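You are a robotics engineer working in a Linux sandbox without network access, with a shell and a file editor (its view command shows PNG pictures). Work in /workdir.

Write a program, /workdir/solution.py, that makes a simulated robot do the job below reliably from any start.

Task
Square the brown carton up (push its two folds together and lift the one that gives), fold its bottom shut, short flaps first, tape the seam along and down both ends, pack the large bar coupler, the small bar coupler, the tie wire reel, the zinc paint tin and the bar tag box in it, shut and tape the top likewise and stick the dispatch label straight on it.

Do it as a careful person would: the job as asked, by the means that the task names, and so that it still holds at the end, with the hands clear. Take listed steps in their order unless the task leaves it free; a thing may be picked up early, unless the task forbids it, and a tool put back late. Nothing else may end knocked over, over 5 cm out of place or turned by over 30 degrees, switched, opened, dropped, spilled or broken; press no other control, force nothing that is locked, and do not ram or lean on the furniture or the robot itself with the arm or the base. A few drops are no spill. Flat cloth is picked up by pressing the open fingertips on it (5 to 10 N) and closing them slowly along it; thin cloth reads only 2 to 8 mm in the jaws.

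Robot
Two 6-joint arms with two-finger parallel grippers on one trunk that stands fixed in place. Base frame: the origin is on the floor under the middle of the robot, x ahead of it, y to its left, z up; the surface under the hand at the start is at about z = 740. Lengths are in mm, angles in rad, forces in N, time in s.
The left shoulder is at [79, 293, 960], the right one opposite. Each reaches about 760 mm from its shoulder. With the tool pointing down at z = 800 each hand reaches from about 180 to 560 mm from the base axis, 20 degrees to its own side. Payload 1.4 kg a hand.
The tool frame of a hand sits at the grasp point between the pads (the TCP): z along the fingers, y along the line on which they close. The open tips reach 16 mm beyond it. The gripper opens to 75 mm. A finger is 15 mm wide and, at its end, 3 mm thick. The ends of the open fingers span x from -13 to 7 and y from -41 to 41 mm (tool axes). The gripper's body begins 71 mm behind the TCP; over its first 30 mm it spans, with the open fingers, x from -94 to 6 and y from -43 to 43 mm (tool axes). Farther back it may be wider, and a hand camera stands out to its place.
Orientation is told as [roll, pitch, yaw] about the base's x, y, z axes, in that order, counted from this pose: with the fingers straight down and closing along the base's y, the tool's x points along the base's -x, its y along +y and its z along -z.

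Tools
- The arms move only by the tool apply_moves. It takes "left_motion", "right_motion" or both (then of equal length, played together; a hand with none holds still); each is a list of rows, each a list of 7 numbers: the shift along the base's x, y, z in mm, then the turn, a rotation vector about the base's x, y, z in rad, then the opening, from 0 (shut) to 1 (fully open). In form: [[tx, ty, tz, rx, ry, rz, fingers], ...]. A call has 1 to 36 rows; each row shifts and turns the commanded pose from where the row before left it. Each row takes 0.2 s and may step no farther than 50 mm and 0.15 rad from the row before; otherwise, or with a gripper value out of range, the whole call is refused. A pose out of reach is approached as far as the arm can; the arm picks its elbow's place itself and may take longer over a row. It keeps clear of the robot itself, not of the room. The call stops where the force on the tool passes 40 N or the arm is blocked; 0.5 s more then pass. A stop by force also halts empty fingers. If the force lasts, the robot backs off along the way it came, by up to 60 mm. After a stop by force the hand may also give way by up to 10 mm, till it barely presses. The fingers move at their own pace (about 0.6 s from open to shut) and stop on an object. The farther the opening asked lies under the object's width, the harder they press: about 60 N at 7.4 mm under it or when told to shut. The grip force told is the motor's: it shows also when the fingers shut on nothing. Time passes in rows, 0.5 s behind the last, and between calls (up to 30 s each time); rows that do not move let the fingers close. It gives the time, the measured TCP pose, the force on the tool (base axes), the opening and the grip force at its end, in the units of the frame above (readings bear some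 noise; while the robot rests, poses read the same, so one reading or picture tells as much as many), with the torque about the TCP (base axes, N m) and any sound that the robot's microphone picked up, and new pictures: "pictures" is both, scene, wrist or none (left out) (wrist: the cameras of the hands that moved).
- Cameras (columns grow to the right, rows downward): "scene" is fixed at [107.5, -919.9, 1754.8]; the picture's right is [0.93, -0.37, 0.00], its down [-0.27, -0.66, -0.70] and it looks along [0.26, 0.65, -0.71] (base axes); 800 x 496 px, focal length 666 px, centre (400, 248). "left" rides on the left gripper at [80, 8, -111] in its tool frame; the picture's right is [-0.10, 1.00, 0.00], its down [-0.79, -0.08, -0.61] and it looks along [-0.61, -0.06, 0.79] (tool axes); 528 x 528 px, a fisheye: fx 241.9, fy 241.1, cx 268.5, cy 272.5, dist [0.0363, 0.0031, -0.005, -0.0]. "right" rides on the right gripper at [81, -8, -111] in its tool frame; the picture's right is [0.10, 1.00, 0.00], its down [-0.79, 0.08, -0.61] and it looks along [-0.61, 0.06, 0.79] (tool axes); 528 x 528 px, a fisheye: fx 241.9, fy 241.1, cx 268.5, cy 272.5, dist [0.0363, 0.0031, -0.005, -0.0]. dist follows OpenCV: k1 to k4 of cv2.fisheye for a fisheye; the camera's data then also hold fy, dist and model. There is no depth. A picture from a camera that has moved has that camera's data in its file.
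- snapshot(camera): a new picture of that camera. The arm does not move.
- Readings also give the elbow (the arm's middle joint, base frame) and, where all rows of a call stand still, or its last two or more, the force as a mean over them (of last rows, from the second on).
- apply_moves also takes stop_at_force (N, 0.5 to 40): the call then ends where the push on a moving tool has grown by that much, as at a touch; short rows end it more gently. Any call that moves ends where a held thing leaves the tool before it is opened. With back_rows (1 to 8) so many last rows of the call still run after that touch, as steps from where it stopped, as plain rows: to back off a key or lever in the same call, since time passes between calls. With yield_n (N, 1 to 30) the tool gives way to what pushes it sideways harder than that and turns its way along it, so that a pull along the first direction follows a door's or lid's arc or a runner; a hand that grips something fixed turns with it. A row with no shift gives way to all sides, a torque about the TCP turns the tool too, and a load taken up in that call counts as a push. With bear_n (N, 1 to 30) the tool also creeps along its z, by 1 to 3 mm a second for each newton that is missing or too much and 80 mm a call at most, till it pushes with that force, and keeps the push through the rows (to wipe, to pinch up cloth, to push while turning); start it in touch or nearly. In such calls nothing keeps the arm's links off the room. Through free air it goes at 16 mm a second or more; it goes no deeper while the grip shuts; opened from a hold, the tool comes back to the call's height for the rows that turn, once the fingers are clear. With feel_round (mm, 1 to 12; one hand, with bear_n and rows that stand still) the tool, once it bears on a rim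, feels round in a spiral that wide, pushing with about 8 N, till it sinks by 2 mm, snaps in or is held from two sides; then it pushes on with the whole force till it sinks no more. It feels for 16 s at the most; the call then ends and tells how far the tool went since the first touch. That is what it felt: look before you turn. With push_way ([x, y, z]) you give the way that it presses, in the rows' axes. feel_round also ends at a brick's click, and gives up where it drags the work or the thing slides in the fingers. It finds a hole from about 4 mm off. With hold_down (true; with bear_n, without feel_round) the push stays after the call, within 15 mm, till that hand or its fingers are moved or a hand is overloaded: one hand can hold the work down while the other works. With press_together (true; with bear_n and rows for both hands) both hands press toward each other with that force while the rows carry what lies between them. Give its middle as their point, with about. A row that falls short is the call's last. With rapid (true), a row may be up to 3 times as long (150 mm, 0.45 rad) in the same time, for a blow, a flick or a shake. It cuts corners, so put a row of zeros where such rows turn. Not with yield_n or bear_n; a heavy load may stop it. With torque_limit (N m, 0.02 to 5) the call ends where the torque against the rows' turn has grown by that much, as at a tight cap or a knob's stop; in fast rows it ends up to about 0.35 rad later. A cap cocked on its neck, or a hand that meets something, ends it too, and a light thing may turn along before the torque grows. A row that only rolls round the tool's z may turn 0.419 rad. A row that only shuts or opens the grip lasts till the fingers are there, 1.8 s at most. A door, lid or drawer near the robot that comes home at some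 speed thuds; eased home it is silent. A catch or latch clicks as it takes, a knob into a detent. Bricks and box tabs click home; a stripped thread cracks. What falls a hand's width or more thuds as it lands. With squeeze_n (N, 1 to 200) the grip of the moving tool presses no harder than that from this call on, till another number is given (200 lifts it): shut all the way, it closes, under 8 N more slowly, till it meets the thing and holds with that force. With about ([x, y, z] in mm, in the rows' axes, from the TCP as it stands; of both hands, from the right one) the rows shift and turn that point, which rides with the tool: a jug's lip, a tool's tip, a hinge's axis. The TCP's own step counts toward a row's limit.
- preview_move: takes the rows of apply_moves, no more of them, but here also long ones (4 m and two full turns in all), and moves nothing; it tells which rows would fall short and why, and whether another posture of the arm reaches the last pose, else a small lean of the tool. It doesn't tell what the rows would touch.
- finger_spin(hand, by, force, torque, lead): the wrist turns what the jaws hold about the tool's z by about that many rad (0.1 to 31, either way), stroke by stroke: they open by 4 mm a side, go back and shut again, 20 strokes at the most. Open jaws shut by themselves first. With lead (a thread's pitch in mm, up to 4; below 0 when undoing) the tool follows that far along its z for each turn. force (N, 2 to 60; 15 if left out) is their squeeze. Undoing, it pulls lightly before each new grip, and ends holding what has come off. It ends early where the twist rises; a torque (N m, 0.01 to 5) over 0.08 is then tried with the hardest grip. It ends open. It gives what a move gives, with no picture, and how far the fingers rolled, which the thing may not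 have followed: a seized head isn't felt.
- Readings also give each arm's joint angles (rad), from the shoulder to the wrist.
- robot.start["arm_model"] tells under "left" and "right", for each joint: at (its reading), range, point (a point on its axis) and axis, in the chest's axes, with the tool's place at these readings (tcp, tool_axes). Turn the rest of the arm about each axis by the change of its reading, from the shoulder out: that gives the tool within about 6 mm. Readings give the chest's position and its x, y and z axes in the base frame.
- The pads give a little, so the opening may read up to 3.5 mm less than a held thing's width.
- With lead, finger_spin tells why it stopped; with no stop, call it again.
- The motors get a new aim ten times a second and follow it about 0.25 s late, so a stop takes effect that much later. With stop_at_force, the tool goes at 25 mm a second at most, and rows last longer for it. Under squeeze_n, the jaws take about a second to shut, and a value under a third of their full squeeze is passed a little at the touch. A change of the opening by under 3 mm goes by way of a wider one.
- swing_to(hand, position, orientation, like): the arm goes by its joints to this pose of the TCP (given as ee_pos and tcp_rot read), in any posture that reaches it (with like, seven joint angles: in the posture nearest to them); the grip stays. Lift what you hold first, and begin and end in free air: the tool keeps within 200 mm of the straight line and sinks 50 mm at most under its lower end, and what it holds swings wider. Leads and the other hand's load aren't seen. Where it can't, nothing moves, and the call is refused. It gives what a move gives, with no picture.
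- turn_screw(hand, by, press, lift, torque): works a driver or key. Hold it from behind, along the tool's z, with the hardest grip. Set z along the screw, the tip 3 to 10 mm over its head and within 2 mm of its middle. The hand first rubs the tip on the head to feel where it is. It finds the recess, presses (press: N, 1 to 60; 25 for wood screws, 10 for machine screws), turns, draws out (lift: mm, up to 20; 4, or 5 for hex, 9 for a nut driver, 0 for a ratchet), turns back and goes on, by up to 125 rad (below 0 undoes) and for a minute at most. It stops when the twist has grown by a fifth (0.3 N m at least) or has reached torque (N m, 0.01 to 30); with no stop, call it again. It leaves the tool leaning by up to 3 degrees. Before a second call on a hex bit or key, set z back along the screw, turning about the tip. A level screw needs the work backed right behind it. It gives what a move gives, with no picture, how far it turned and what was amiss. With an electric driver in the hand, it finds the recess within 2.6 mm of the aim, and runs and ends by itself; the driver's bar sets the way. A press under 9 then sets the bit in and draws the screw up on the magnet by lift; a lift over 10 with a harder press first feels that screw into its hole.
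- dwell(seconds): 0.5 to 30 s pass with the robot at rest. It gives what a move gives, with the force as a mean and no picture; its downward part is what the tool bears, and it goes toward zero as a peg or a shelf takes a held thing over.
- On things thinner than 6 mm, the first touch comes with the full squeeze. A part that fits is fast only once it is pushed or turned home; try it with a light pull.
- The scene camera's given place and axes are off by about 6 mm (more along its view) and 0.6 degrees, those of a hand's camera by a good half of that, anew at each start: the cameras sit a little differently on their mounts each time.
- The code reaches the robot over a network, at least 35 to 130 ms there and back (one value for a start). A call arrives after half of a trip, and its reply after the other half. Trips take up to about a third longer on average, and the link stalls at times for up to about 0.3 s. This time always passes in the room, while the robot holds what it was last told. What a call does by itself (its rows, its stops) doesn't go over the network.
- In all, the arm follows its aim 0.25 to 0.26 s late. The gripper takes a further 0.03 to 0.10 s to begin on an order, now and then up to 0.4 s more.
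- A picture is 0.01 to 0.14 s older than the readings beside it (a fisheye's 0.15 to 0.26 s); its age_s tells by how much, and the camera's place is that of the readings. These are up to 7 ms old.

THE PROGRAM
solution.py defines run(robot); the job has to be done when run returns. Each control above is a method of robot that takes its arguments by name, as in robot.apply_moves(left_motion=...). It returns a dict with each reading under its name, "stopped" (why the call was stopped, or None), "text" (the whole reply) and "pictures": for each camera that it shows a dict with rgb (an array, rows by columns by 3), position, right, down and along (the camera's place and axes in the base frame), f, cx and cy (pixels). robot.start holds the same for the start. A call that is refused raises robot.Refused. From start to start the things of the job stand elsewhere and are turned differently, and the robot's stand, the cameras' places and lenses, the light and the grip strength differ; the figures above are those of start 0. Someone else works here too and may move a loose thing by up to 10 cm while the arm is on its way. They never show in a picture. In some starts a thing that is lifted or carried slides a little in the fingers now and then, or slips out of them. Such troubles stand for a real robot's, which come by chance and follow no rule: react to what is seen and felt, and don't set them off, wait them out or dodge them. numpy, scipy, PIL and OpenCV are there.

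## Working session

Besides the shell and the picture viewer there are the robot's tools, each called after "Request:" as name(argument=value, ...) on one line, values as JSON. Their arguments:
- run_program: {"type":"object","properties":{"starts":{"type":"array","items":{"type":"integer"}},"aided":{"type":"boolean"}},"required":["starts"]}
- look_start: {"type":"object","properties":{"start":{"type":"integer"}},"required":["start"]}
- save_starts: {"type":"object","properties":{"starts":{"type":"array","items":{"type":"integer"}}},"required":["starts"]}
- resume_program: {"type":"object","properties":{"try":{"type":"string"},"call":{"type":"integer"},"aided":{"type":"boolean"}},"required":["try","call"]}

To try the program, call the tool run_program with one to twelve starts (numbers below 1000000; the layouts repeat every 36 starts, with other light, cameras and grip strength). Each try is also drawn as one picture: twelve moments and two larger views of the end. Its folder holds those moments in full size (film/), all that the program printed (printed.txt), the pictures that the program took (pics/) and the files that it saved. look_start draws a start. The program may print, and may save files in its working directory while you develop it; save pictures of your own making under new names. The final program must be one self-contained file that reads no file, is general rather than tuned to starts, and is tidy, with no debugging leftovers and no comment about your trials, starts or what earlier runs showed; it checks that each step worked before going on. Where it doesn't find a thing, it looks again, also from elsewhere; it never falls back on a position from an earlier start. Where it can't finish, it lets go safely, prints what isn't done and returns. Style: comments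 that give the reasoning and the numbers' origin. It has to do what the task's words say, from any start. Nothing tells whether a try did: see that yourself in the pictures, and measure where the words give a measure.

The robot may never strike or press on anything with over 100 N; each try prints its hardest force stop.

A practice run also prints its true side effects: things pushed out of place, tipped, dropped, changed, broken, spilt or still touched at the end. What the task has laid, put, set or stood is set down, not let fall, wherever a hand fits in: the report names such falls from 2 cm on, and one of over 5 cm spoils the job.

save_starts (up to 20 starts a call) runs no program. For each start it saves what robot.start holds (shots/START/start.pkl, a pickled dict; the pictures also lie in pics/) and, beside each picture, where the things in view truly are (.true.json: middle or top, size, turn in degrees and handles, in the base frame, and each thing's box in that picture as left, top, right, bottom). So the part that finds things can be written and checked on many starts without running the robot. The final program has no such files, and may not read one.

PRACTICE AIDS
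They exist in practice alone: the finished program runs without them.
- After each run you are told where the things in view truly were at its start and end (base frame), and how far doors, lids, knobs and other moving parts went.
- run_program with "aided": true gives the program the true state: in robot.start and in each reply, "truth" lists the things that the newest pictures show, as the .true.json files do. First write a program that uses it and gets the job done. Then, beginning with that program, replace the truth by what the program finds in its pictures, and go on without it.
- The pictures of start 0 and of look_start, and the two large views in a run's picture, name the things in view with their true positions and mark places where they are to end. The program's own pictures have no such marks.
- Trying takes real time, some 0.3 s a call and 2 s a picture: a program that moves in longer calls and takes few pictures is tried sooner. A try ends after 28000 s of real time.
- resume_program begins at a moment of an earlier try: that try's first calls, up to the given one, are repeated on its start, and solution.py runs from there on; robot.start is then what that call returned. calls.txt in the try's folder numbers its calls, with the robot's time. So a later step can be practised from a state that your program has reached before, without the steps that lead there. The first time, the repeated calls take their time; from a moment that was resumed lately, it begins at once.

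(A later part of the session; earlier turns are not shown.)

View /workdir/tmp/a.png

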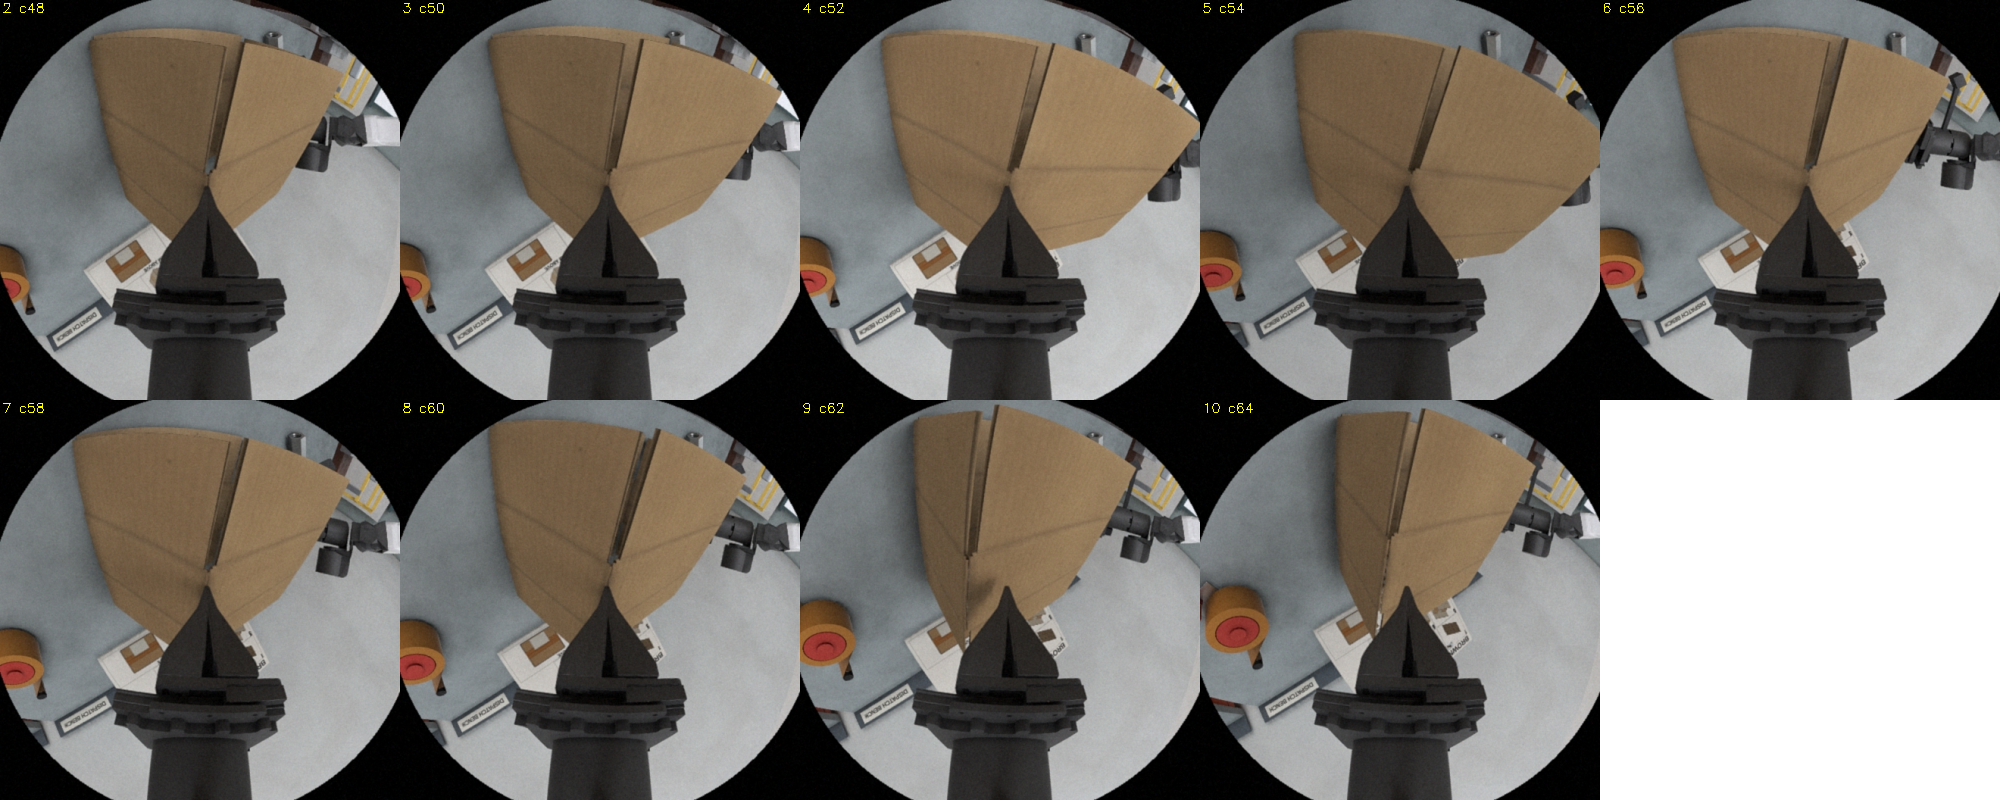

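```bash
cd /workdir; ls; wc -l src/*.py dev/*.py; cat src/00_head.py src/10_geometry.py src/20_arm.py
```

```text
dev
pics
runs
shots
solution.py
src
start0
tmp
    29 src/00_head.py
    89 src/10_geometry.py
   218 src/20_arm.py
   140 src/30_things.py
   331 src/40_motion.py
   292 src/50_vision.py
   144 src/55_calibrate.py
   165 src/57_survey.py
   171 src/60_square.py
    11 src/90_run.py
    14 dev/b.py
    60 dev/cal1.py
    36 dev/cal2.py
    46 dev/cal3.py
    34 dev/cam.py
     9 dev/crop.py
   152 dev/drv.py
    15 dev/dry.py
    10 dev/gun.py
    54 dev/kin.py
    25 dev/lay.py
    24 dev/lay2.py
    14 dev/mont.py
    70 dev/off.py
    39 dev/p1.py
    15 dev/p10.py
    17 dev/p11.py
    11 dev/p12.py
     9 dev/p13.py
    30 dev/p14.py
    24 dev/p15.py
    21 dev/p16.py
    15 dev/p17.py
    14 dev/p18.py
    31 dev/p19.py
    19 dev/p2.py
    27 dev/p20.py
    25 dev/p21.py
    15 dev/p22.py
    13 dev/p23.py
    19 dev/p24.py
    13 dev/p25.py
    15 dev/p3.py
    22 dev/p4.py
    13 dev/p5.py
    11 dev/p6.py
    22 dev/p7.py
    18 dev/p8.py
    22 dev/p9.py
     6 dev/pic.py
    70 dev/tail.py
  2709 total
"""Erect, tape, pack, shut and label the brown carton with two light arms.

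The arms are soft and read their own poses badly, so the program

* first calibrates both arms and all cameras on the outline of the flat carton,
* keeps a model of everything on the bench, which it fits to new pictures before it touches a
  thing and after each step, to see whether the step worked,
* asks for forces rather than positions wherever a hand presses on something.

Lengths are in mm, forces in N and torques in N m. Joint angles and rotation vectors are in rad,
all other angles in degrees. Sizes of the things and of the hand were measured in pictures.
"""
import itertools
import math
from dataclasses import dataclass, field, replace
from functools import partial

import cv2
import numpy as np
from scipy.ndimage import gaussian_filter1d
from scipy.spatial.transform import Rotation

cv2.setNumThreads(1)

BENCH = 740.0  # height of the bench top, as the task gives it


class Setback(Exception):
    """A move or a step did not come out as it should."""
# ---------------------------------------------------------------------------------------------
# Geometry
# ---------------------------------------------------------------------------------------------

def vec(*values):
    return np.array(values, float)


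ZERO, UP = vec(0, 0, 0), vec(0, 0, 1)
DOWNWARD = np.diag([-1.0, 1.0, -1.0])  # the tool's axes at roll = pitch = yaw = 0


def sin(degrees):
    return math.sin(math.radians(degrees))


def cos(degrees):
    return math.cos(math.radians(degrees))


def norm(v):
    return np.linalg.norm(v, axis=-1)


def unit(v):
    return v / (norm(v)[..., None] + 1e-12)


def bearing(v):
    return math.degrees(math.atan2(v[1], v[0]))


def wrap(degrees, period=360):
    return (degrees + period / 2) % period - period / 2


def about(axis, radians):
    """Rotation matrices about the x (0), y (1) or z (2) axis, for one angle or for many."""
    i, j = (axis + 1) % 3, (axis + 2) % 3
    m = np.zeros(np.shape(radians) + (3, 3))
    m[..., axis, axis] = 1
    m[..., i, i] = m[..., j, j] = np.cos(radians)
    m[..., j, i] = np.sin(radians)
    m[..., i, j] = -m[..., j, i]
    return m


def rx(degrees):
    return about(0, math.radians(degrees))


def ry(degrees):
    return about(1, math.radians(degrees))


def rz(degrees):
    return about(2, math.radians(degrees))


def rotation(vector):
    return Rotation.from_rotvec(vector).as_matrix()


def turn_between(old, new):
    """The rotation vector, in base axes, that takes the axes `old` to `new`."""
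    return Rotation.from_matrix(new @ np.swapaxes(old, -1, -2)).as_rotvec()


def pointing(heading, dip, roll=0.0):
    """Tool axes with the fingers `dip` below level; at roll 0 the camera hangs under the hand."""
    return rz(heading) @ ry(dip - 90) @ DOWNWARD @ rz(roll)


@dataclass(frozen=True)
class Frame:
    origin: np.ndarray
    axes: np.ndarray

    def __call__(self, x, y, z):
        return self.origin + self.axes @ vec(x, y, z)

    def world(self, points):
        return self.origin + points @ self.axes.T

    def local(self, points):
        return (points - self.origin) @ self.axes

    def child(self, origin, axes=np.eye(3)):
        return Frame(self(*origin), self.axes @ axes)
# ---------------------------------------------------------------------------------------------
# The arms
# ---------------------------------------------------------------------------------------------

# Link lengths and joint ranges follow from robot.start["arm_model"].
UPPER_ARM, FOREARM, FOREARM_BEND, WRIST, HAND, CRANK = 264.0, 252.24, 0.2402, 74.0, 166.2, 44.1
JOINT_MIN = vec(-2.583, -1.535, FOREARM_BEND + 0.1, -1.535, 0.035, -2.059)
JOINT_MAX = vec(3.019, 2.059, 3.054, 1.535, 3.106, 2.059)
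STIFFNESS = vec(80, 80, 80, 10, 10, 10)  # N m per rad between a joint's command and its reading
DRAG = 0.0045  # rad by which friction keeps a moving joint behind its command
LINK_WEIGHTS = (14.4, 9.6, 4.6, 9.8)  # upper arm, forearm, wrist and hand; only their ratio counts
FLEX_SHARE = vec(0, 0.3, 0.6, 1, 0, 0)  # the thinner a link, the more it bends unseen per N m
FULL_GAP = 75.0
TIP = vec(-1, 0, 16)  # the middle of the fingers' ends, in the tool frame

# What the readings do not show, and its likely size: six joint offsets, shift and tilt of the
# arm's foot, shift and tilt of the camera on the hand, and the links' flex (rad per N m).
FAULT_SPREAD = np.r_[[0.05] * 6, [8] * 3, [0.004] * 3, [2.5] * 3, [0.005] * 3, 0.0015]
USUAL_FAULTS = np.r_[np.zeros(18), 0.003]

# One finger as rows of balls: (z, thickness, radius, x of each ball), in the tool frame.
FINGER_ROWS = ((13, 3, 3.5, (-1,)), (5, 4, 4.5, (-8, 1)), (-5, 6, 5.5, (-16, -6, 4)),
               (-18, 12, 8, (-27, -12, 3)), (-34, 21, 11.5, (-41, -20, 0)),
               (-55, 30, 15, (-77, -53, -29, -5)))
FINGERS = np.array([(x, side * (thick - r), z, r, side) for z, thick, r, xs in FINGER_ROWS
                    for x in xs for side in (-1, 1)])
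PAD_BALLS = 12  # so many of the first balls make up the pads, which are meant to touch things
# The rest of the hand: slide plate, crank, motor, camera rod and camera.
HAND_BODY = np.array([(x, y, -78, 15) for x in (-80, -56, -32, -8) for y in (-29, 29)]
                     + [(-80, 0, -76, 15), (-8, 0, -76, 15), (-78, 0, -95, 14)]
                     + [(-CRANK, 0, z, 31) for z in (-105, -135, -166)]
                     + [(x, 0, -117, 9) for x in (-4, 16, 36, 56)] + [(85, 8, -117, 18)], float)
BOX_CORNERS = np.array(list(itertools.product((-1, 1), repeat=3)), float)


@dataclass(frozen=True)
class Aim:
    """Where the point `at` of the tool is to be, and what the hand is to exert there."""
    point: np.ndarray
    axes: np.ndarray
    gap: float = 0.0
    force: np.ndarray = field(default_factory=ZERO.copy)
    at: np.ndarray = field(default_factory=TIP.copy)
    torque: np.ndarray = field(default_factory=ZERO.copy)

    @property
    def tool(self):
        return Frame(self.point - self.axes @ self.at, self.axes)

    def but(self, **changes):
        return replace(self, **changes)

    def shifted(self, step):
        return self.but(point=self.point + step)

    def eased(self):
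        return self.but(force=ZERO, torque=ZERO)

    def back(self, distance):
        """The same pose drawn back along the fingers, without force."""
        return self.eased().shifted(-distance * self.axes[:, 2])

    def toward(self, goal, shares):
        """Aims on the straight way to `goal`."""
        start, turn = self.tool(*goal.at), turn_between(self.axes, goal.axes)
        return [goal.but(point=start + s * (goal.point - start),
                         axes=rotation(s * turn) @ self.axes,
                         force=self.force + s * (goal.force - self.force),
                         torque=self.torque + s * (goal.torque - self.torque)) for s in shares]


@dataclass(frozen=True)
class Load:
    """A thing in a hand: its frame and the balls that cover it, both in the tool frame."""
    name: str
    frame: Frame
    balls: np.ndarray
    weight: float
    centre: np.ndarray


class Posture:
    """The links of an arm at joint angles `q` (one row of six for each posture)."""

    def __init__(self, side, q):
        column, pitch = about(2, -side * q[:, 0]), q[:, 1] + q[:, 2]
        self.foot = np.broadcast_to(vec(60, 300 * side, 960), (len(q), 3))
        self.shoulder = self.foot + 20 * column[..., 0]
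        self.elbow = self.shoulder + UPPER_ARM * (column @ about(1, q[:, 1]))[..., 2]
        self.wrist = self.elbow + FOREARM * (column @ about(1, pitch - FOREARM_BEND))[..., 2]
        self.forearm_root = self.elbow - 60 * (column @ about(1, pitch))[..., 0]
        self.wrist_axes = column @ about(1, pitch + q[:, 3])
        self.knuckle = self.wrist + WRIST * self.wrist_axes[..., 2]
        self.axes = (self.wrist_axes @ about(0, -side * (q[:, 4] - math.pi / 2))
                     @ about(2, -side * q[:, 5]))
        self.tcp = self.knuckle + self.axes @ vec(CRANK, 0, HAND)
        self.pivots = np.stack([self.foot, self.shoulder, self.elbow, self.wrist,
                                self.knuckle, self.knuckle], 1)
        self.hinges = np.stack([-side * column[..., 2]] + [column[..., 1]] * 3
                               + [-side * self.wrist_axes[..., 0], -side * self.axes[..., 2]], 1)

    def torques(self, points, forces, torques=ZERO):
        """The joint torques with which the arm exerts these forces at these points."""
        moments = np.cross(points[:, None] - self.pivots, forces[..., None, :]) / 1000
        return ((moments + torques[..., None, :]) * self.hinges).sum(-1)

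    def own_weight(self):
        """The joint torques that hold the arm itself up."""
        middles = ((self.shoulder + self.elbow) / 2, (self.elbow + self.wrist) / 2,
                   0.2 * self.wrist + 0.8 * self.knuckle, self.knuckle + 56 * self.axes[..., 2])
        return sum(self.torques(middle, weight * UP) * (np.arange(6) <= last)
                   for middle, weight, last in zip(middles, LINK_WEIGHTS, (1, 2, 3, 5)))


class Arm:
    """One arm. All poses and joint angles are true ones unless they are called `read`."""

    def __init__(self, name):
        self.name = name
        self.side = 1 if name == "left" else -1
        self.faults = USUAL_FAULTS.copy()
        self.aim = None  # what it was last asked for
        self.sent = None  # the command that the robot holds for it, in read coordinates
        self.adrift = False  # a stop has reset that command, so it is known only roughly
        self.effort = np.zeros(6)  # joint torques asked for beyond the arm's own weight
        self.lead = np.zeros(6)  # what is added to the command against the expected friction
        self.trim = np.zeros(6)  # and what is added because the readings showed it missing
        self.read = np.zeros(6)
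        self.gap = FULL_GAP
        self.load = None

    def inverse(self, tcp, axes):
        """Joint angles for many poses, and how far (rad) each keeps from the joints' ends."""
        knuckle = tcp - axes @ vec(CRANK, 0, HAND) - vec(60, 300 * self.side, 960)
        azimuth = np.arctan2(knuckle[:, 1], knuckle[:, 0])
        local = about(2, -azimuth) @ axes
        pitch = (np.arctan2(local[:, 0, 2], local[:, 2, 2]) + 0.8) % (2 * math.pi) - 0.8
        lean = -np.arcsin(np.clip(local[:, 1, 2], -1, 1))
        local = about(0, -lean) @ about(1, -pitch) @ local
        roll = np.arctan2(local[:, 1, 0], local[:, 0, 0])
        out = norm(knuckle[:, :2]) - 20 - WRIST * np.sin(pitch)
        up = knuckle[:, 2] - WRIST * np.cos(pitch)
        stretch = (out ** 2 + up ** 2 - UPPER_ARM ** 2 - FOREARM ** 2) / (2 * UPPER_ARM * FOREARM)
        bend = np.arccos(np.clip(stretch, -1, 1))
        lift = np.arctan2(out, up) - np.arctan2(FOREARM * np.sin(bend),
                                                UPPER_ARM + FOREARM * np.cos(bend))
        elbow = bend + FOREARM_BEND
        q = np.stack([-self.side * azimuth, lift, elbow, pitch - lift - elbow,
                      math.pi / 2 - self.side * lean, -self.side * roll], 1)
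        return q, np.minimum(q - JOINT_MIN, JOINT_MAX - q).min(1) - np.maximum(stretch - 1, 0)

    def footing(self, faults=None):
        """The frame in which the ideal arm stands: shifted and tilted about its foot."""
        faults = self.faults if faults is None else faults
        foot, tilt = vec(60, 300 * self.side, 960), rotation(faults[9:12])
        return Frame(foot + faults[6:9] - tilt @ foot, tilt)

    def solve(self, aims):
        footing = self.footing()
        axes = np.array([aim.axes for aim in aims])
        tcp = np.array([aim.point - aim.axes @ aim.at for aim in aims])
        return self.inverse(footing.local(tcp), footing.axes.T @ axes)

    def efforts(self, q, aims):
        """The joint torques that carry the load and exert what the aims ask for."""
        posture = Posture(self.side, q)
        effort = posture.torques(*(np.array([getattr(aim, part) for aim in aims])
                                   for part in ("point", "force", "torque")))
        if self.load:
            effort += posture.torques(posture.tcp + posture.axes @ self.load.centre,
                                      self.load.weight * UP)
        return effort

    def strain(self, q, effort):
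        return -FLEX_SHARE * (Posture(self.side, q).own_weight() + effort)

    def commands(self, q, effort):
        """Read joint angles to command so that the soft arm gets to `q` and exerts `effort`."""
        return q - self.faults[:6] - self.faults[18] * self.strain(q, effort) + effort / STIFFNESS

    def true_joints(self, read=None, effort=None, faults=None):
        read = self.read[None] if read is None else read
        effort = self.effort[None] if effort is None else effort
        faults = self.faults if faults is None else faults
        return read + faults[:6] + faults[18] * self.strain(read, effort)

    def tools(self, q, faults=None):
        posture, footing = Posture(self.side, q), self.footing(faults)
        return [footing.child(tcp, axes) for tcp, axes in zip(posture.tcp, posture.axes)]

    @property
    def tool(self):
        """Where the tool is now."""
        return self.tools(self.true_joints())[0]

    @property
    def lag(self):
        """How far the point that was last aimed with is from its aim."""
        return self.tool(*self.aim.at) - self.aim.point

    def balls(self, q, gaps):
        """Balls (x, y, z, radius) that cover the hand with its load, and the arm's links."""
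        posture, footing = Posture(self.side, q), self.footing()
        parts = [FINGERS[:, :4], HAND_BODY * vec(1, self.side, 1, 1)]
        hand = np.tile(np.vstack(parts + ([self.load.balls] if self.load else [])), (len(q), 1, 1))
        hand[:, :len(FINGERS), 1] += np.reshape(gaps, (-1, 1)) / 2 * FINGERS[:, 4]
        hand[..., :3] = posture.tcp[:, None] + hand[..., :3] @ np.swapaxes(posture.axes, 1, 2)
        outward = -posture.wrist_axes[..., 0]
        links = [(posture.shoulder + s * (posture.elbow - posture.shoulder), 46)
                 for s in (0, 0.2, 0.4, 0.6, 0.8, 1)]
        links += [(posture.forearm_root + s * (posture.wrist - posture.forearm_root), 38)
                  for s in (0, 0.2, 0.4, 0.6, 0.8, 1)]
        links += [((posture.wrist + posture.knuckle) / 2 + 30 * outward, 38),
                  (posture.knuckle + 48 * outward, 36)]
        links = np.stack([np.c_[centre, np.full(len(q), r)] for centre, r in links], 1)
        for group in (hand, links):
            group[..., :3] = footing.world(group[..., :3])
        return hand, links
```

```bash
cd /workdir; cat src/30_things.py src/40_motion.py
```

```text
# ---------------------------------------------------------------------------------------------
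# The things on the bench
# ---------------------------------------------------------------------------------------------

@dataclass(frozen=True)
class Prism:
    """A convex outline (anticlockwise, in the frame's x and y) drawn out to +-`half` along z."""
    name: str
    frame: Frame
    outline: np.ndarray
    half: float

    @property
    def extent(self):
        return np.r_[np.abs(self.outline).max(0), self.half]

    def distance(self, points):
        """From the points to the box, or for a round outline the cylinder, that holds it."""
        local = self.frame.local(points)
        if len(self.outline) > 8:
            beyond = np.stack([norm(local[..., :2]), np.abs(local[..., 2])], -1) - self.extent[1:]
        else:
            beyond = np.abs(local) - self.extent
        return norm(np.maximum(beyond, 0)) + np.minimum(beyond.max(-1), 0)


def block(name, frame, size):
    corners = np.array([(1, 1), (-1, 1), (-1, -1), (1, -1)]) * vec(*size[:2]) / 2
    return Prism(name, frame, corners, size[2] / 2)


def rod(name, frame, diameter, length, sides=20):
    angles = np.arange(sides) * 2 * math.pi / sides
    return Prism(name, frame, diameter / 2 * np.c_[np.cos(angles), np.sin(angles)], length / 2)


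LARGE, SMALL, REEL, TIN, TAGS = ("large bar coupler", "small bar coupler", "tie wire reel",
                                 "zinc paint tin", "bar tag box")
GUN, LABEL, FEEDER = "tape gun", "dispatch label", "label feeder"
# Length, width and height. A thing's own x runs along its length.
SIZES = {LARGE: (60, 37, 32), SMALL: (50, 30, 26), REEL: (56, 56, 30), TIN: (52, 52, 40),
         TAGS: (75, 45, 30), FEEDER: (118, 120, 75), LABEL: (114, 76, 0.4)}
GOODS = (TAGS, LARGE, SMALL, TIN, REEL)
# The gun lies on its side. Its frame is in the middle of the handle, with x toward the nose.
GUN_HEIGHT = 58.0
ROLLER, ROLLER_RADIUS = vec(227.5, -32, 0), 12.0
TAPE_ROLL = vec(125, 26.5, 0)
LABEL_LEAD = 26.0  # the label's middle lies so far before the feeder's; 24 mm of it stand free
# The robot's own beam and mast.
TRUNK = (block("trunk", Frame(vec(35, 0, 823), np.eye(3)), (250, 900, 60)),
         rod("trunk", Frame(vec(-59, 0, 1300), np.eye(3)), 70, 900))


@dataclass(frozen=True)
class Thing:
    name: str
    x: float
    y: float
    yaw: float
    foot: float = BENCH

    @property
    def frame(self):
        height = GUN_HEIGHT if self.name == GUN else SIZES[self.name][2]
        return Frame(vec(self.x, self.y, self.foot + height / 2), rz(self.yaw))

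    def prisms(self, frame=None):
        name, frame = self.name, frame or self.frame
        if name == GUN:
            return [block(name, frame, (127, 20, 28)),
                    rod(name, frame.child(TAPE_ROLL), 106, 49),
                    rod(name, frame.child(ROLLER), 2 * ROLLER_RADIUS, 52)]
        length, width, height = SIZES[name]
        if name in (LARGE, SMALL):  # hexagonal bars lying on a flat
            return [rod(name, frame.child(ZERO, rz(90) @ rx(90)), width, length, 6)]
        if name in (REEL, TIN):
            return [rod(name, frame, width, height)]
        return [block(name, frame, SIZES[name])]


LENGTH, WIDTH, CARD, FLAP = 240.0, 170.0, 3.5, 86.0  # inside sizes, card thickness, flap depth
LONG_RIM, SHORT_RIM = 50.5, 47.0  # from the walls' middle to the long and short flaps' creases
SIDES = ("left", "right", "near", "far")
OPEN, SHUT = (0.0,) * 4, (90.0,) * 4


@dataclass(frozen=True)
class Carton:
    """The carton. Its frame is in the middle of the four walls: x to the far long wall, y to the
    left end and z out of the upper mouth. When it is `lying`, that mouth faces the robot and the
    far wall is on top. `corner` is 2 degrees when it is flat and 90 when it is square."""
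    x: float
    y: float
    yaw: float
    lying: bool = True
    corner: float = 2.0
    upper: tuple = OPEN  # how far the flaps are folded in, in the order of SIDES
    lower: tuple = OPEN
    name = "carton"

    @property
    def frame(self):
        if self.lying:
            height = CARD + WIDTH / 2 * sin(self.corner)
        else:
            height = LONG_RIM + max(CARD / 2, FLAP * cos(min(self.lower[2:])))
        return Frame(vec(self.x, self.y, BENCH + height), rz(self.yaw) @ ry(-90 * self.lying))

    @property
    def ground(self):
        """The level frame on the bench under the carton's middle."""
        return Frame(vec(self.x, self.y, BENCH), rz(self.yaw))

    def changed(self, by):
        """The carton with x, y, yaw, corner and the four upper flaps changed by so much."""
        return replace(self, x=self.x + by[0], y=self.y + by[1], yaw=self.yaw + by[2],
                       corner=max(self.corner + by[3], 1), upper=tuple(self.upper + by[4:]))

    def wall(self, side):
        """The frame in the middle of a wall: x out of the carton, y along the wall, z as ours."""
        across = vec(sin(self.corner), -cos(self.corner), 0)
        middle, heading = {"left": (vec(0, LENGTH / 2, 0), self.corner),
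                           "right": (vec(0, -LENGTH / 2, 0), self.corner + 180),
                           "near": (-WIDTH / 2 * across, 180), "far": (WIDTH / 2 * across, 0)}[side]
        return self.frame.child(middle, rz(heading)).child((CARD / 2, 0, 0))

    def flap(self, side, angle, end=1):
        """The frame in the middle of a flap's crease: x out of its outer face, z to its edge."""
        rim = SHORT_RIM if side in SIDES[:2] else LONG_RIM
        return self.wall(side).child((0, 0, end * rim), rx(90 - 90 * end) @ ry(-angle))

    def prisms(self):
        parts = []
        for i, side in enumerate(SIDES):
            span, rim = (WIDTH, SHORT_RIM) if i < 2 else (LENGTH, LONG_RIM)
            parts.append(block(f"carton {side} wall", self.wall(side), (CARD, span, 2 * rim)))
            for end, word, angles in ((1, "upper", self.upper), (-1, "lower", self.lower)):
                middle = self.flap(side, angles[i], end).child((0, 0, FLAP / 2))
                parts.append(block(f"carton {word} {side} flap", middle, (CARD, span - 6, FLAP)))
        return parts
# ---------------------------------------------------------------------------------------------
# Moving
# ---------------------------------------------------------------------------------------------

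ROW_TIME, ROWS_PER_CALL = 0.2, 36
ROW_SHIFT, ROW_TURN = 45.0, 0.135  # nine tenths of what apply_moves allows in one row
FAR = 80.0  # clearances beyond this are all alike
ROBOT_BERTH = 15.0  # the robot refuses poses that come near itself, so keep further from it


class Halted(Setback):
    """The robot ended a call early."""


class Rig:
    """The robot and what is known of the things around it."""

    def __init__(self, robot):
        self.robot = robot
        self.arms = self.left, self.right = Arm("left"), Arm("right")
        self.things = {}  # by name; a thing that is in a hand is that arm's load instead
        self.fixtures = []  # other shapes to keep clear of
        self.bench = None  # a prism whose outline is the bench top's
        self.random = np.random.default_rng(0)
        self.heard = []
        self.scene_faults = np.zeros(6)  # shift and tilt of the scene camera, in its own axes
        self.casts = {}  # each camera's colour cast
        self.take(robot.start)
        for arm in self.arms:
            self.reset(arm, arm.gap)

    @property
    def carton(self):
        return self.things[Carton.name]

    def note(self, thing):
        self.things[thing.name] = thing
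        return thing

    def other(self, arm):
        return self.right if arm is self.left else self.left

    def take(self, reply):
        """Take over the readings of a reply."""
        for arm in self.arms:
            axes = Rotation.from_euler("xyz", reply[arm.name + "_tcp_rot"]).as_matrix() @ DOWNWARD
            arm.read = arm.inverse(vec(*reply[arm.name + "_ee_pos"])[None], axes[None])[0][0]
            arm.gap = float(reply[arm.name + "_finger_gap"])
        if reply.get("heard"):
            self.heard.append(str(reply["heard"]))

    def reset(self, arm, gap):
        """The robot's command for this arm is where the arm stands."""
        arm.sent = arm.read
        arm.effort = arm.lead = arm.trim = np.zeros(6)
        arm.aim = Aim(arm.tool(*TIP), arm.tool.axes, min(gap, FULL_GAP))

    # -- clearance ------------------------------------------------------------------------------

    def obstacles(self, ignore=()):
        shapes = [prism for thing in self.things.values() for prism in thing.prisms()]
        return [shape for shape in shapes + self.fixtures if not shape.name.startswith(ignore)]

    def gauge(self, arm, ignore=(), touch=(), beside=True):
        """A function of joint angles and gaps that tells how much room the arm has there.

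        Shapes whose names begin as in `ignore` do not count, those in `touch` (and the "bench")
        do not count for the pads. `beside` is the other arm's aim; True takes it where it is and
        False leaves it out."""
        shapes = [(shape, 0) for shape in self.obstacles(ignore)]
        shapes += [(shape, ROBOT_BERTH) for shape in TRUNK]
        bounds = [shape.frame.world(BOX_CORNERS * shape.extent) for shape, _ in shapes]
        other = self.other(arm)
        if beside:
            aim = other.aim if beside is True else beside
            others = np.concatenate(other.balls(other.solve([aim])[0], aim.gap), 1)[0]
            others = others[others[:, 3] > 7]

        def between(first, second):
            """The least distance between two sets of balls, for each posture."""
            a, b = first[..., :3] - vec(400, 0, 900), second[..., :3] - vec(400, 0, 900)
            squares = ((a ** 2).sum(-1)[..., None] + (b ** 2).sum(-1)[..., None, :]
                       - 2 * a @ np.swapaxes(b, -1, -2))
            apart = np.sqrt(np.maximum(squares, 0)) - first[..., 3:] - second[..., None, :, 3]
            return apart.min((1, 2))

        def room(q, gaps):
            hand, links = arm.balls(q, np.maximum(gaps, arm.gap) if arm.load else gaps)
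            balls = np.concatenate([hand, links[:, 3:]], 1)
            pads = np.arange(balls.shape[1]) < PAD_BALLS
            pads[len(FINGERS) + len(HAND_BODY):hand.shape[1]] = True  # the load touches, too
            free = balls[..., 2] - balls[..., 3] - BENCH
            if "bench" in touch:
                free[:, pads] = FAR
            low, high = balls[..., :3] - balls[..., 3:] - FAR, balls[..., :3] + balls[..., 3:] + FAR
            for (shape, berth), corners in zip(shapes, bounds):
                near = ((high > corners.min(0)) & (low < corners.max(0))).all(-1)
                if shape.name.startswith(touch):
                    near[:, pads] = False
                if near.any():
                    some = balls[near]
                    free[near] = np.minimum(free[near],
                                            shape.distance(some[:, :3]) - some[:, 3] - berth)
            stout = balls[0, :, 3] > 7
            own = between(hand[:, stout[:hand.shape[1]]], links[:, :10]) - ROBOT_BERTH
            free = np.where(own > 0, free.min(1), np.minimum(free.min(1), own))
            if beside:
                free = np.minimum(free, between(balls[:, stout], others) - ROBOT_BERTH)
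            return free
        return room

    def rate(self, arm, ways, enough=20.0, **rules):
        """For each way (a list of aims) the least room on it, up to `enough`. Nearness to the
        joints' ends counts alike: 0.1 rad is worth 10 mm."""
        aims = [aim for way in ways for aim in way]
        q, spare = arm.solve(aims)
        command = arm.commands(q, arm.efforts(q, aims))
        # Near full stretch a radian of the elbow is worth few millimetres.
        spare = np.minimum(spare + 0.05, np.minimum((command - JOINT_MIN) * vec(1, 1, 0.4, 1, 1, 1),
                                                    JOINT_MAX - command).min(1))
        starts = np.cumsum([0] + [len(way) for way in ways[:-1]])
        scores = np.minimum(100 * spare - 1000 * np.maximum(0.03 - spare, 0), enough)
        reachable = np.minimum.reduceat(scores, starts) > 0
        check = np.flatnonzero(np.repeat(reachable, [len(way) for way in ways]))
        gaps, room = np.array([aim.gap for aim in aims]), self.gauge(arm, **rules)
        for chunk in np.array_split(check, len(check) // 300 + 1):
            if len(chunk):
                scores[chunk] = np.minimum(scores[chunk], room(q[chunk], gaps[chunk]))
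        return np.minimum.reduceat(scores, starts) - 100 * ~reachable

    def best(self, arm, make, choices, cost=None, least=0.0, **rules):
        """The choice for which make(*choice) is the roomiest way, less its cost (in mm)."""
        choices = list(choices)
        scores = self.rate(arm, [make(*choice) for choice in choices], **rules)
        costs = np.array([cost(*choice) if cost else 0 for choice in choices])
        if scores.max() < least:
            raise Setback(f"the {arm.name} hand has no room ({scores.max():.0f} mm at best)")
        return choices[int(np.argmax(np.where(scores >= least, scores - costs, -np.inf)))]

    # -- playing rows ---------------------------------------------------------------------------

    def play(self, tracks, **options):
        """Send tracks {arm: (joint angles, efforts, gaps)} of equal length as rows."""
        commands = {}
        for arm, (q, effort, _) in tracks.items():
            command = arm.commands(q, effort) + arm.trim
            for row, step in zip(command, np.diff(q, axis=0, prepend=arm.solve([arm.aim])[0])):
                arm.lead = np.clip(arm.lead + 1.5 * step, -DRAG, DRAG)
                row += arm.lead
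            commands[arm] = np.vstack([arm.sent, command])
        # Cut up any step that would be too long for one row.
        parts = 1
        for arm, command in commands.items():
            posture = Posture(arm.side, command)
            parts = np.maximum(parts, np.ceil(np.maximum(
                norm(np.diff(posture.tcp, axis=0)) / (ROW_SHIFT + 2),
                norm(turn_between(posture.axes[:-1], posture.axes[1:])) / (ROW_TURN + 0.005))))
        times = np.r_[0, np.concatenate([i + np.arange(1, n + 1) / n for i, n in enumerate(parts)])]
        steps = np.ceil(times[1:]).astype(int) - 1
        rows = {}
        for arm, command in commands.items():
            fine = np.stack([np.interp(times, np.arange(len(command)), c) for c in command.T], 1)
            posture = Posture(arm.side, fine)
            rows[arm] = np.c_[np.diff(posture.tcp, axis=0),
                              turn_between(posture.axes[:-1], posture.axes[1:]),
                              np.clip(tracks[arm][2][steps] / FULL_GAP, 0, 1)]
        for chunk in np.array_split(np.arange(len(steps)), math.ceil(len(steps) / ROWS_PER_CALL)):
            self.send({arm: rows[arm][chunk] for arm in rows}, **options)
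        for arm, command in commands.items():
            arm.sent, arm.effort = command[-1], tracks[arm][1][-1]

    def send(self, rows, **options):
        motions = {arm.name + "_motion": np.round(part, 6).tolist() for arm, part in rows.items()}
        try:
            reply = self.robot.apply_moves(**motions, **options)
            trouble = reply["stopped"] or next(
                (f"{key}: {reply[key]}" for key in reply if "out of reach" in key), None)
            self.take(reply)
        except self.robot.Refused as refusal:
            trouble = f"refused: {refusal}"
        if trouble:  # this sets the commands of both hands back to where they are
            for arm in self.arms:
                holding = arm.load or (arm.aim.gap == 0 and arm.gap < 8)
                self.reset(arm, 0.0 if holding else arm.gap)
                arm.adrift = True
            raise Halted(trouble)

    def move(self, ways, speed=80.0, **options):
        """Lead the hands along straight lines through their aims, {arm: aims}, in step."""
        last = {arm: arm.aim for arm in ways}
        samples = {arm: [] for arm in ways}
        for i in range(max(map(len, ways.values()))):
            goals = {arm: way[min(i, len(way) - 1)] for arm, way in ways.items()}
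            # A turn counts as the way of a point 120 mm out, a change of force as the 5 mm
            # per N by which the arm gives.
            length = max(max(norm(goal.point - last[arm].tool(*goal.at)),
                             120 * norm(turn_between(last[arm].axes, goal.axes)),
                             5 * norm(goal.force - last[arm].force)) for arm, goal in goals.items())
            count = max(1, math.ceil(length / (speed * ROW_TIME)))
            for arm, goal in goals.items():
                samples[arm] += last[arm].toward(goal, np.arange(1, count + 1) / count)
            last = goals
        tracks = {}
        for arm, aims in samples.items():
            q, spare = arm.solve(aims)
            if spare.min() < -0.1:
                raise Setback(f"the {arm.name} hand cannot reach")
            tracks[arm] = q, arm.efforts(q, aims), np.array([aim.gap for aim in aims])
        self.play(tracks, **options)
        for arm in ways:
            arm.aim = last[arm]

    def grip(self, arm, gap, **options):
        """Work the fingers alone; such a row lasts until they are there."""
        self.send({arm: np.array([[0] * 6 + [gap / FULL_GAP]] * 2)}, **options)
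        arm.aim = arm.aim.but(gap=gap)

    def settle(self, *arms, within=1.5):
        """In free air, add to the commands what friction has kept the joints from doing."""
        for _ in range(2):
            late = [arm for arm in arms if norm(arm.lag) > within]
            if not late:
                return
            for arm in late:
                missing = arm.solve([arm.aim])[0][0] - arm.true_joints()[0]
                arm.trim = np.clip(arm.trim + 0.8 * missing, -0.04, 0.04)
            self.move({arm: [arm.aim] for arm in late})

    # -- free travel ----------------------------------------------------------------------------

    def route(self, arm, goal, berth, **rules):
        """Corner postures of a free way to `goal`: two random trees, then cut short."""
        ends = arm.solve([arm.aim, goal])[0]
        gap, room = max(arm.aim.gap, goal.gap), self.gauge(arm, **rules)
        tight = np.minimum(room(ends, gap), berth) - 1.5

        def free(a, b):
            """Near a tight end the way need only be as roomy as that end."""
            q = np.linspace(a, b, int(np.abs(b - a) @ vec(25, 25, 20, 12, 9, 5)) + 2)
            need = (tight + 30 * norm(q[:, None] - ends)).min(1)
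            return (room(q, gap) >= np.minimum(need, berth)).all()

        if free(*ends):
            return ends
        slack = vec(0.5, 0.7, 0.7, 0.8, 0.6, 0.6)
        low = np.maximum(ends.min(0) - slack, JOINT_MIN + arm.faults[:6] + 0.1)
        high = np.minimum(ends.max(0) + slack, JOINT_MAX + arm.faults[:6] - 0.1)
        trees = [[[ends[0]]], [[ends[1]]]]  # each tree is a list of ways from its root
        for turn in range(900):
            tree, facing = trees[turn % 2], trees[1 - turn % 2]
            target = self.random.uniform(low, high)
            way = min(tree, key=lambda w: norm(w[-1] - target))
            new = way[-1] + unit(target - way[-1]) * min(norm(target - way[-1]),
                                                         self.random.uniform(0.1, 0.7))
            if not free(way[-1], new):
                continue
            tree.append(way + [new])
            rest = min(facing, key=lambda w: norm(w[-1] - new))
            if free(new, rest[-1]):
                corners = (way + [new] + rest[::-1])[::1 - 2 * (turn % 2)]
                break
        else:
            raise Setback(f"the {arm.name} arm finds no free way")
        for _ in range(25):
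            i, j = sorted(self.random.choice(len(corners) - 1, 2, replace=False))
            a, b = (corners[k] + self.random.random() * (corners[k + 1] - corners[k])
                    for k in (i, j))
            if free(a, b):
                corners = corners[:i + 1] + [a, b] + corners[j + 1:]
        return np.array(corners)

    def travel(self, goals, berth=25.0, pace=1.0, ignore=()):
        """Bring the hands to their goals, {arm: aim}, through free air: together if they then
        keep apart, else one after the other."""
        if len(goals) == 2:
            try:
                routes = {arm: self.route(arm, goal, berth, ignore=ignore, beside=False)
                          for arm, goal in goals.items()}
                tracks = self.paced(routes, pace)
                left, right = (np.concatenate(arm.balls(tracks[arm], FULL_GAP), 1)
                               for arm in self.arms)
                apart = (norm(left[:, :, None, :3] - right[:, None, :, :3])
                         - left[:, :, None, 3] - right[:, None, :, 3]).min((1, 2))
                if apart.min() >= min(berth + ROBOT_BERTH, apart[0] - 2, apart[-1] - 2):
                    return self.follow(tracks, goals)
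            except Setback:
                pass
            first = max(goals, key=lambda arm: self.rate(arm, [[goals[arm]]], enough=FAR)[0])
            for arm in (first, self.other(first)):
                self.travel({arm: goals[arm]}, berth, pace, ignore)
            return None
        routes = {arm: self.route(arm, goal, berth, ignore=ignore) for arm, goal in goals.items()}
        return self.follow(self.paced(routes, pace), goals)

    @staticmethod
    def paced(routes, pace):
        """The routes cut into equally many rows, with a gentle start and end."""
        fine, clocks = {}, {}
        for arm, corners in routes.items():
            fine[arm] = np.vstack([np.linspace(a, b, 12) for a, b in zip(corners, corners[1:])])
            posture = Posture(arm.side, fine[arm])
            clocks[arm] = np.r_[0, np.cumsum(1e-6 + np.maximum.reduce([
                norm(np.diff(posture.tcp, axis=0)) / ROW_SHIFT,
                norm(turn_between(posture.axes[:-1], posture.axes[1:])) / ROW_TURN,
                np.abs(np.diff(fine[arm], axis=0)).max(1) / 0.2]))]
        count = math.ceil(max(clock[-1] for clock in clocks.values()) / pace)
        shares = np.r_[np.arange(count) + 0.6, count] / count
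        return {arm: np.stack([np.interp(shares * clock[-1], clock, q) for q in fine[arm].T], 1)
                for arm, clock in clocks.items()}

    def follow(self, tracks, goals):
        for arm in tracks:
            arm.trim = np.zeros(6)
        self.play({arm: (q, arm.efforts(q, [goals[arm].eased()] * len(q)),
                         np.full(len(q), goals[arm].gap)) for arm, q in tracks.items()})
        for arm, goal in goals.items():
            arm.aim = goal.eased()
            if arm.adrift:
                self.anchor(arm)

    def anchor(self, arm):
        """Rows are relative, so after a stop tell the robot the command outright."""
        posture = Posture(arm.side, arm.sent[None])
        angles = Rotation.from_matrix(posture.axes[0] @ DOWNWARD).as_euler("xyz")
        try:
            self.take(self.robot.swing_to(hand=arm.name, position=posture.tcp[0].tolist(),
                                          orientation=angles.tolist(),
                                          like=np.insert(arm.sent, 2, 0).tolist()))
            arm.adrift = False
        except self.robot.Refused:
            pass
```

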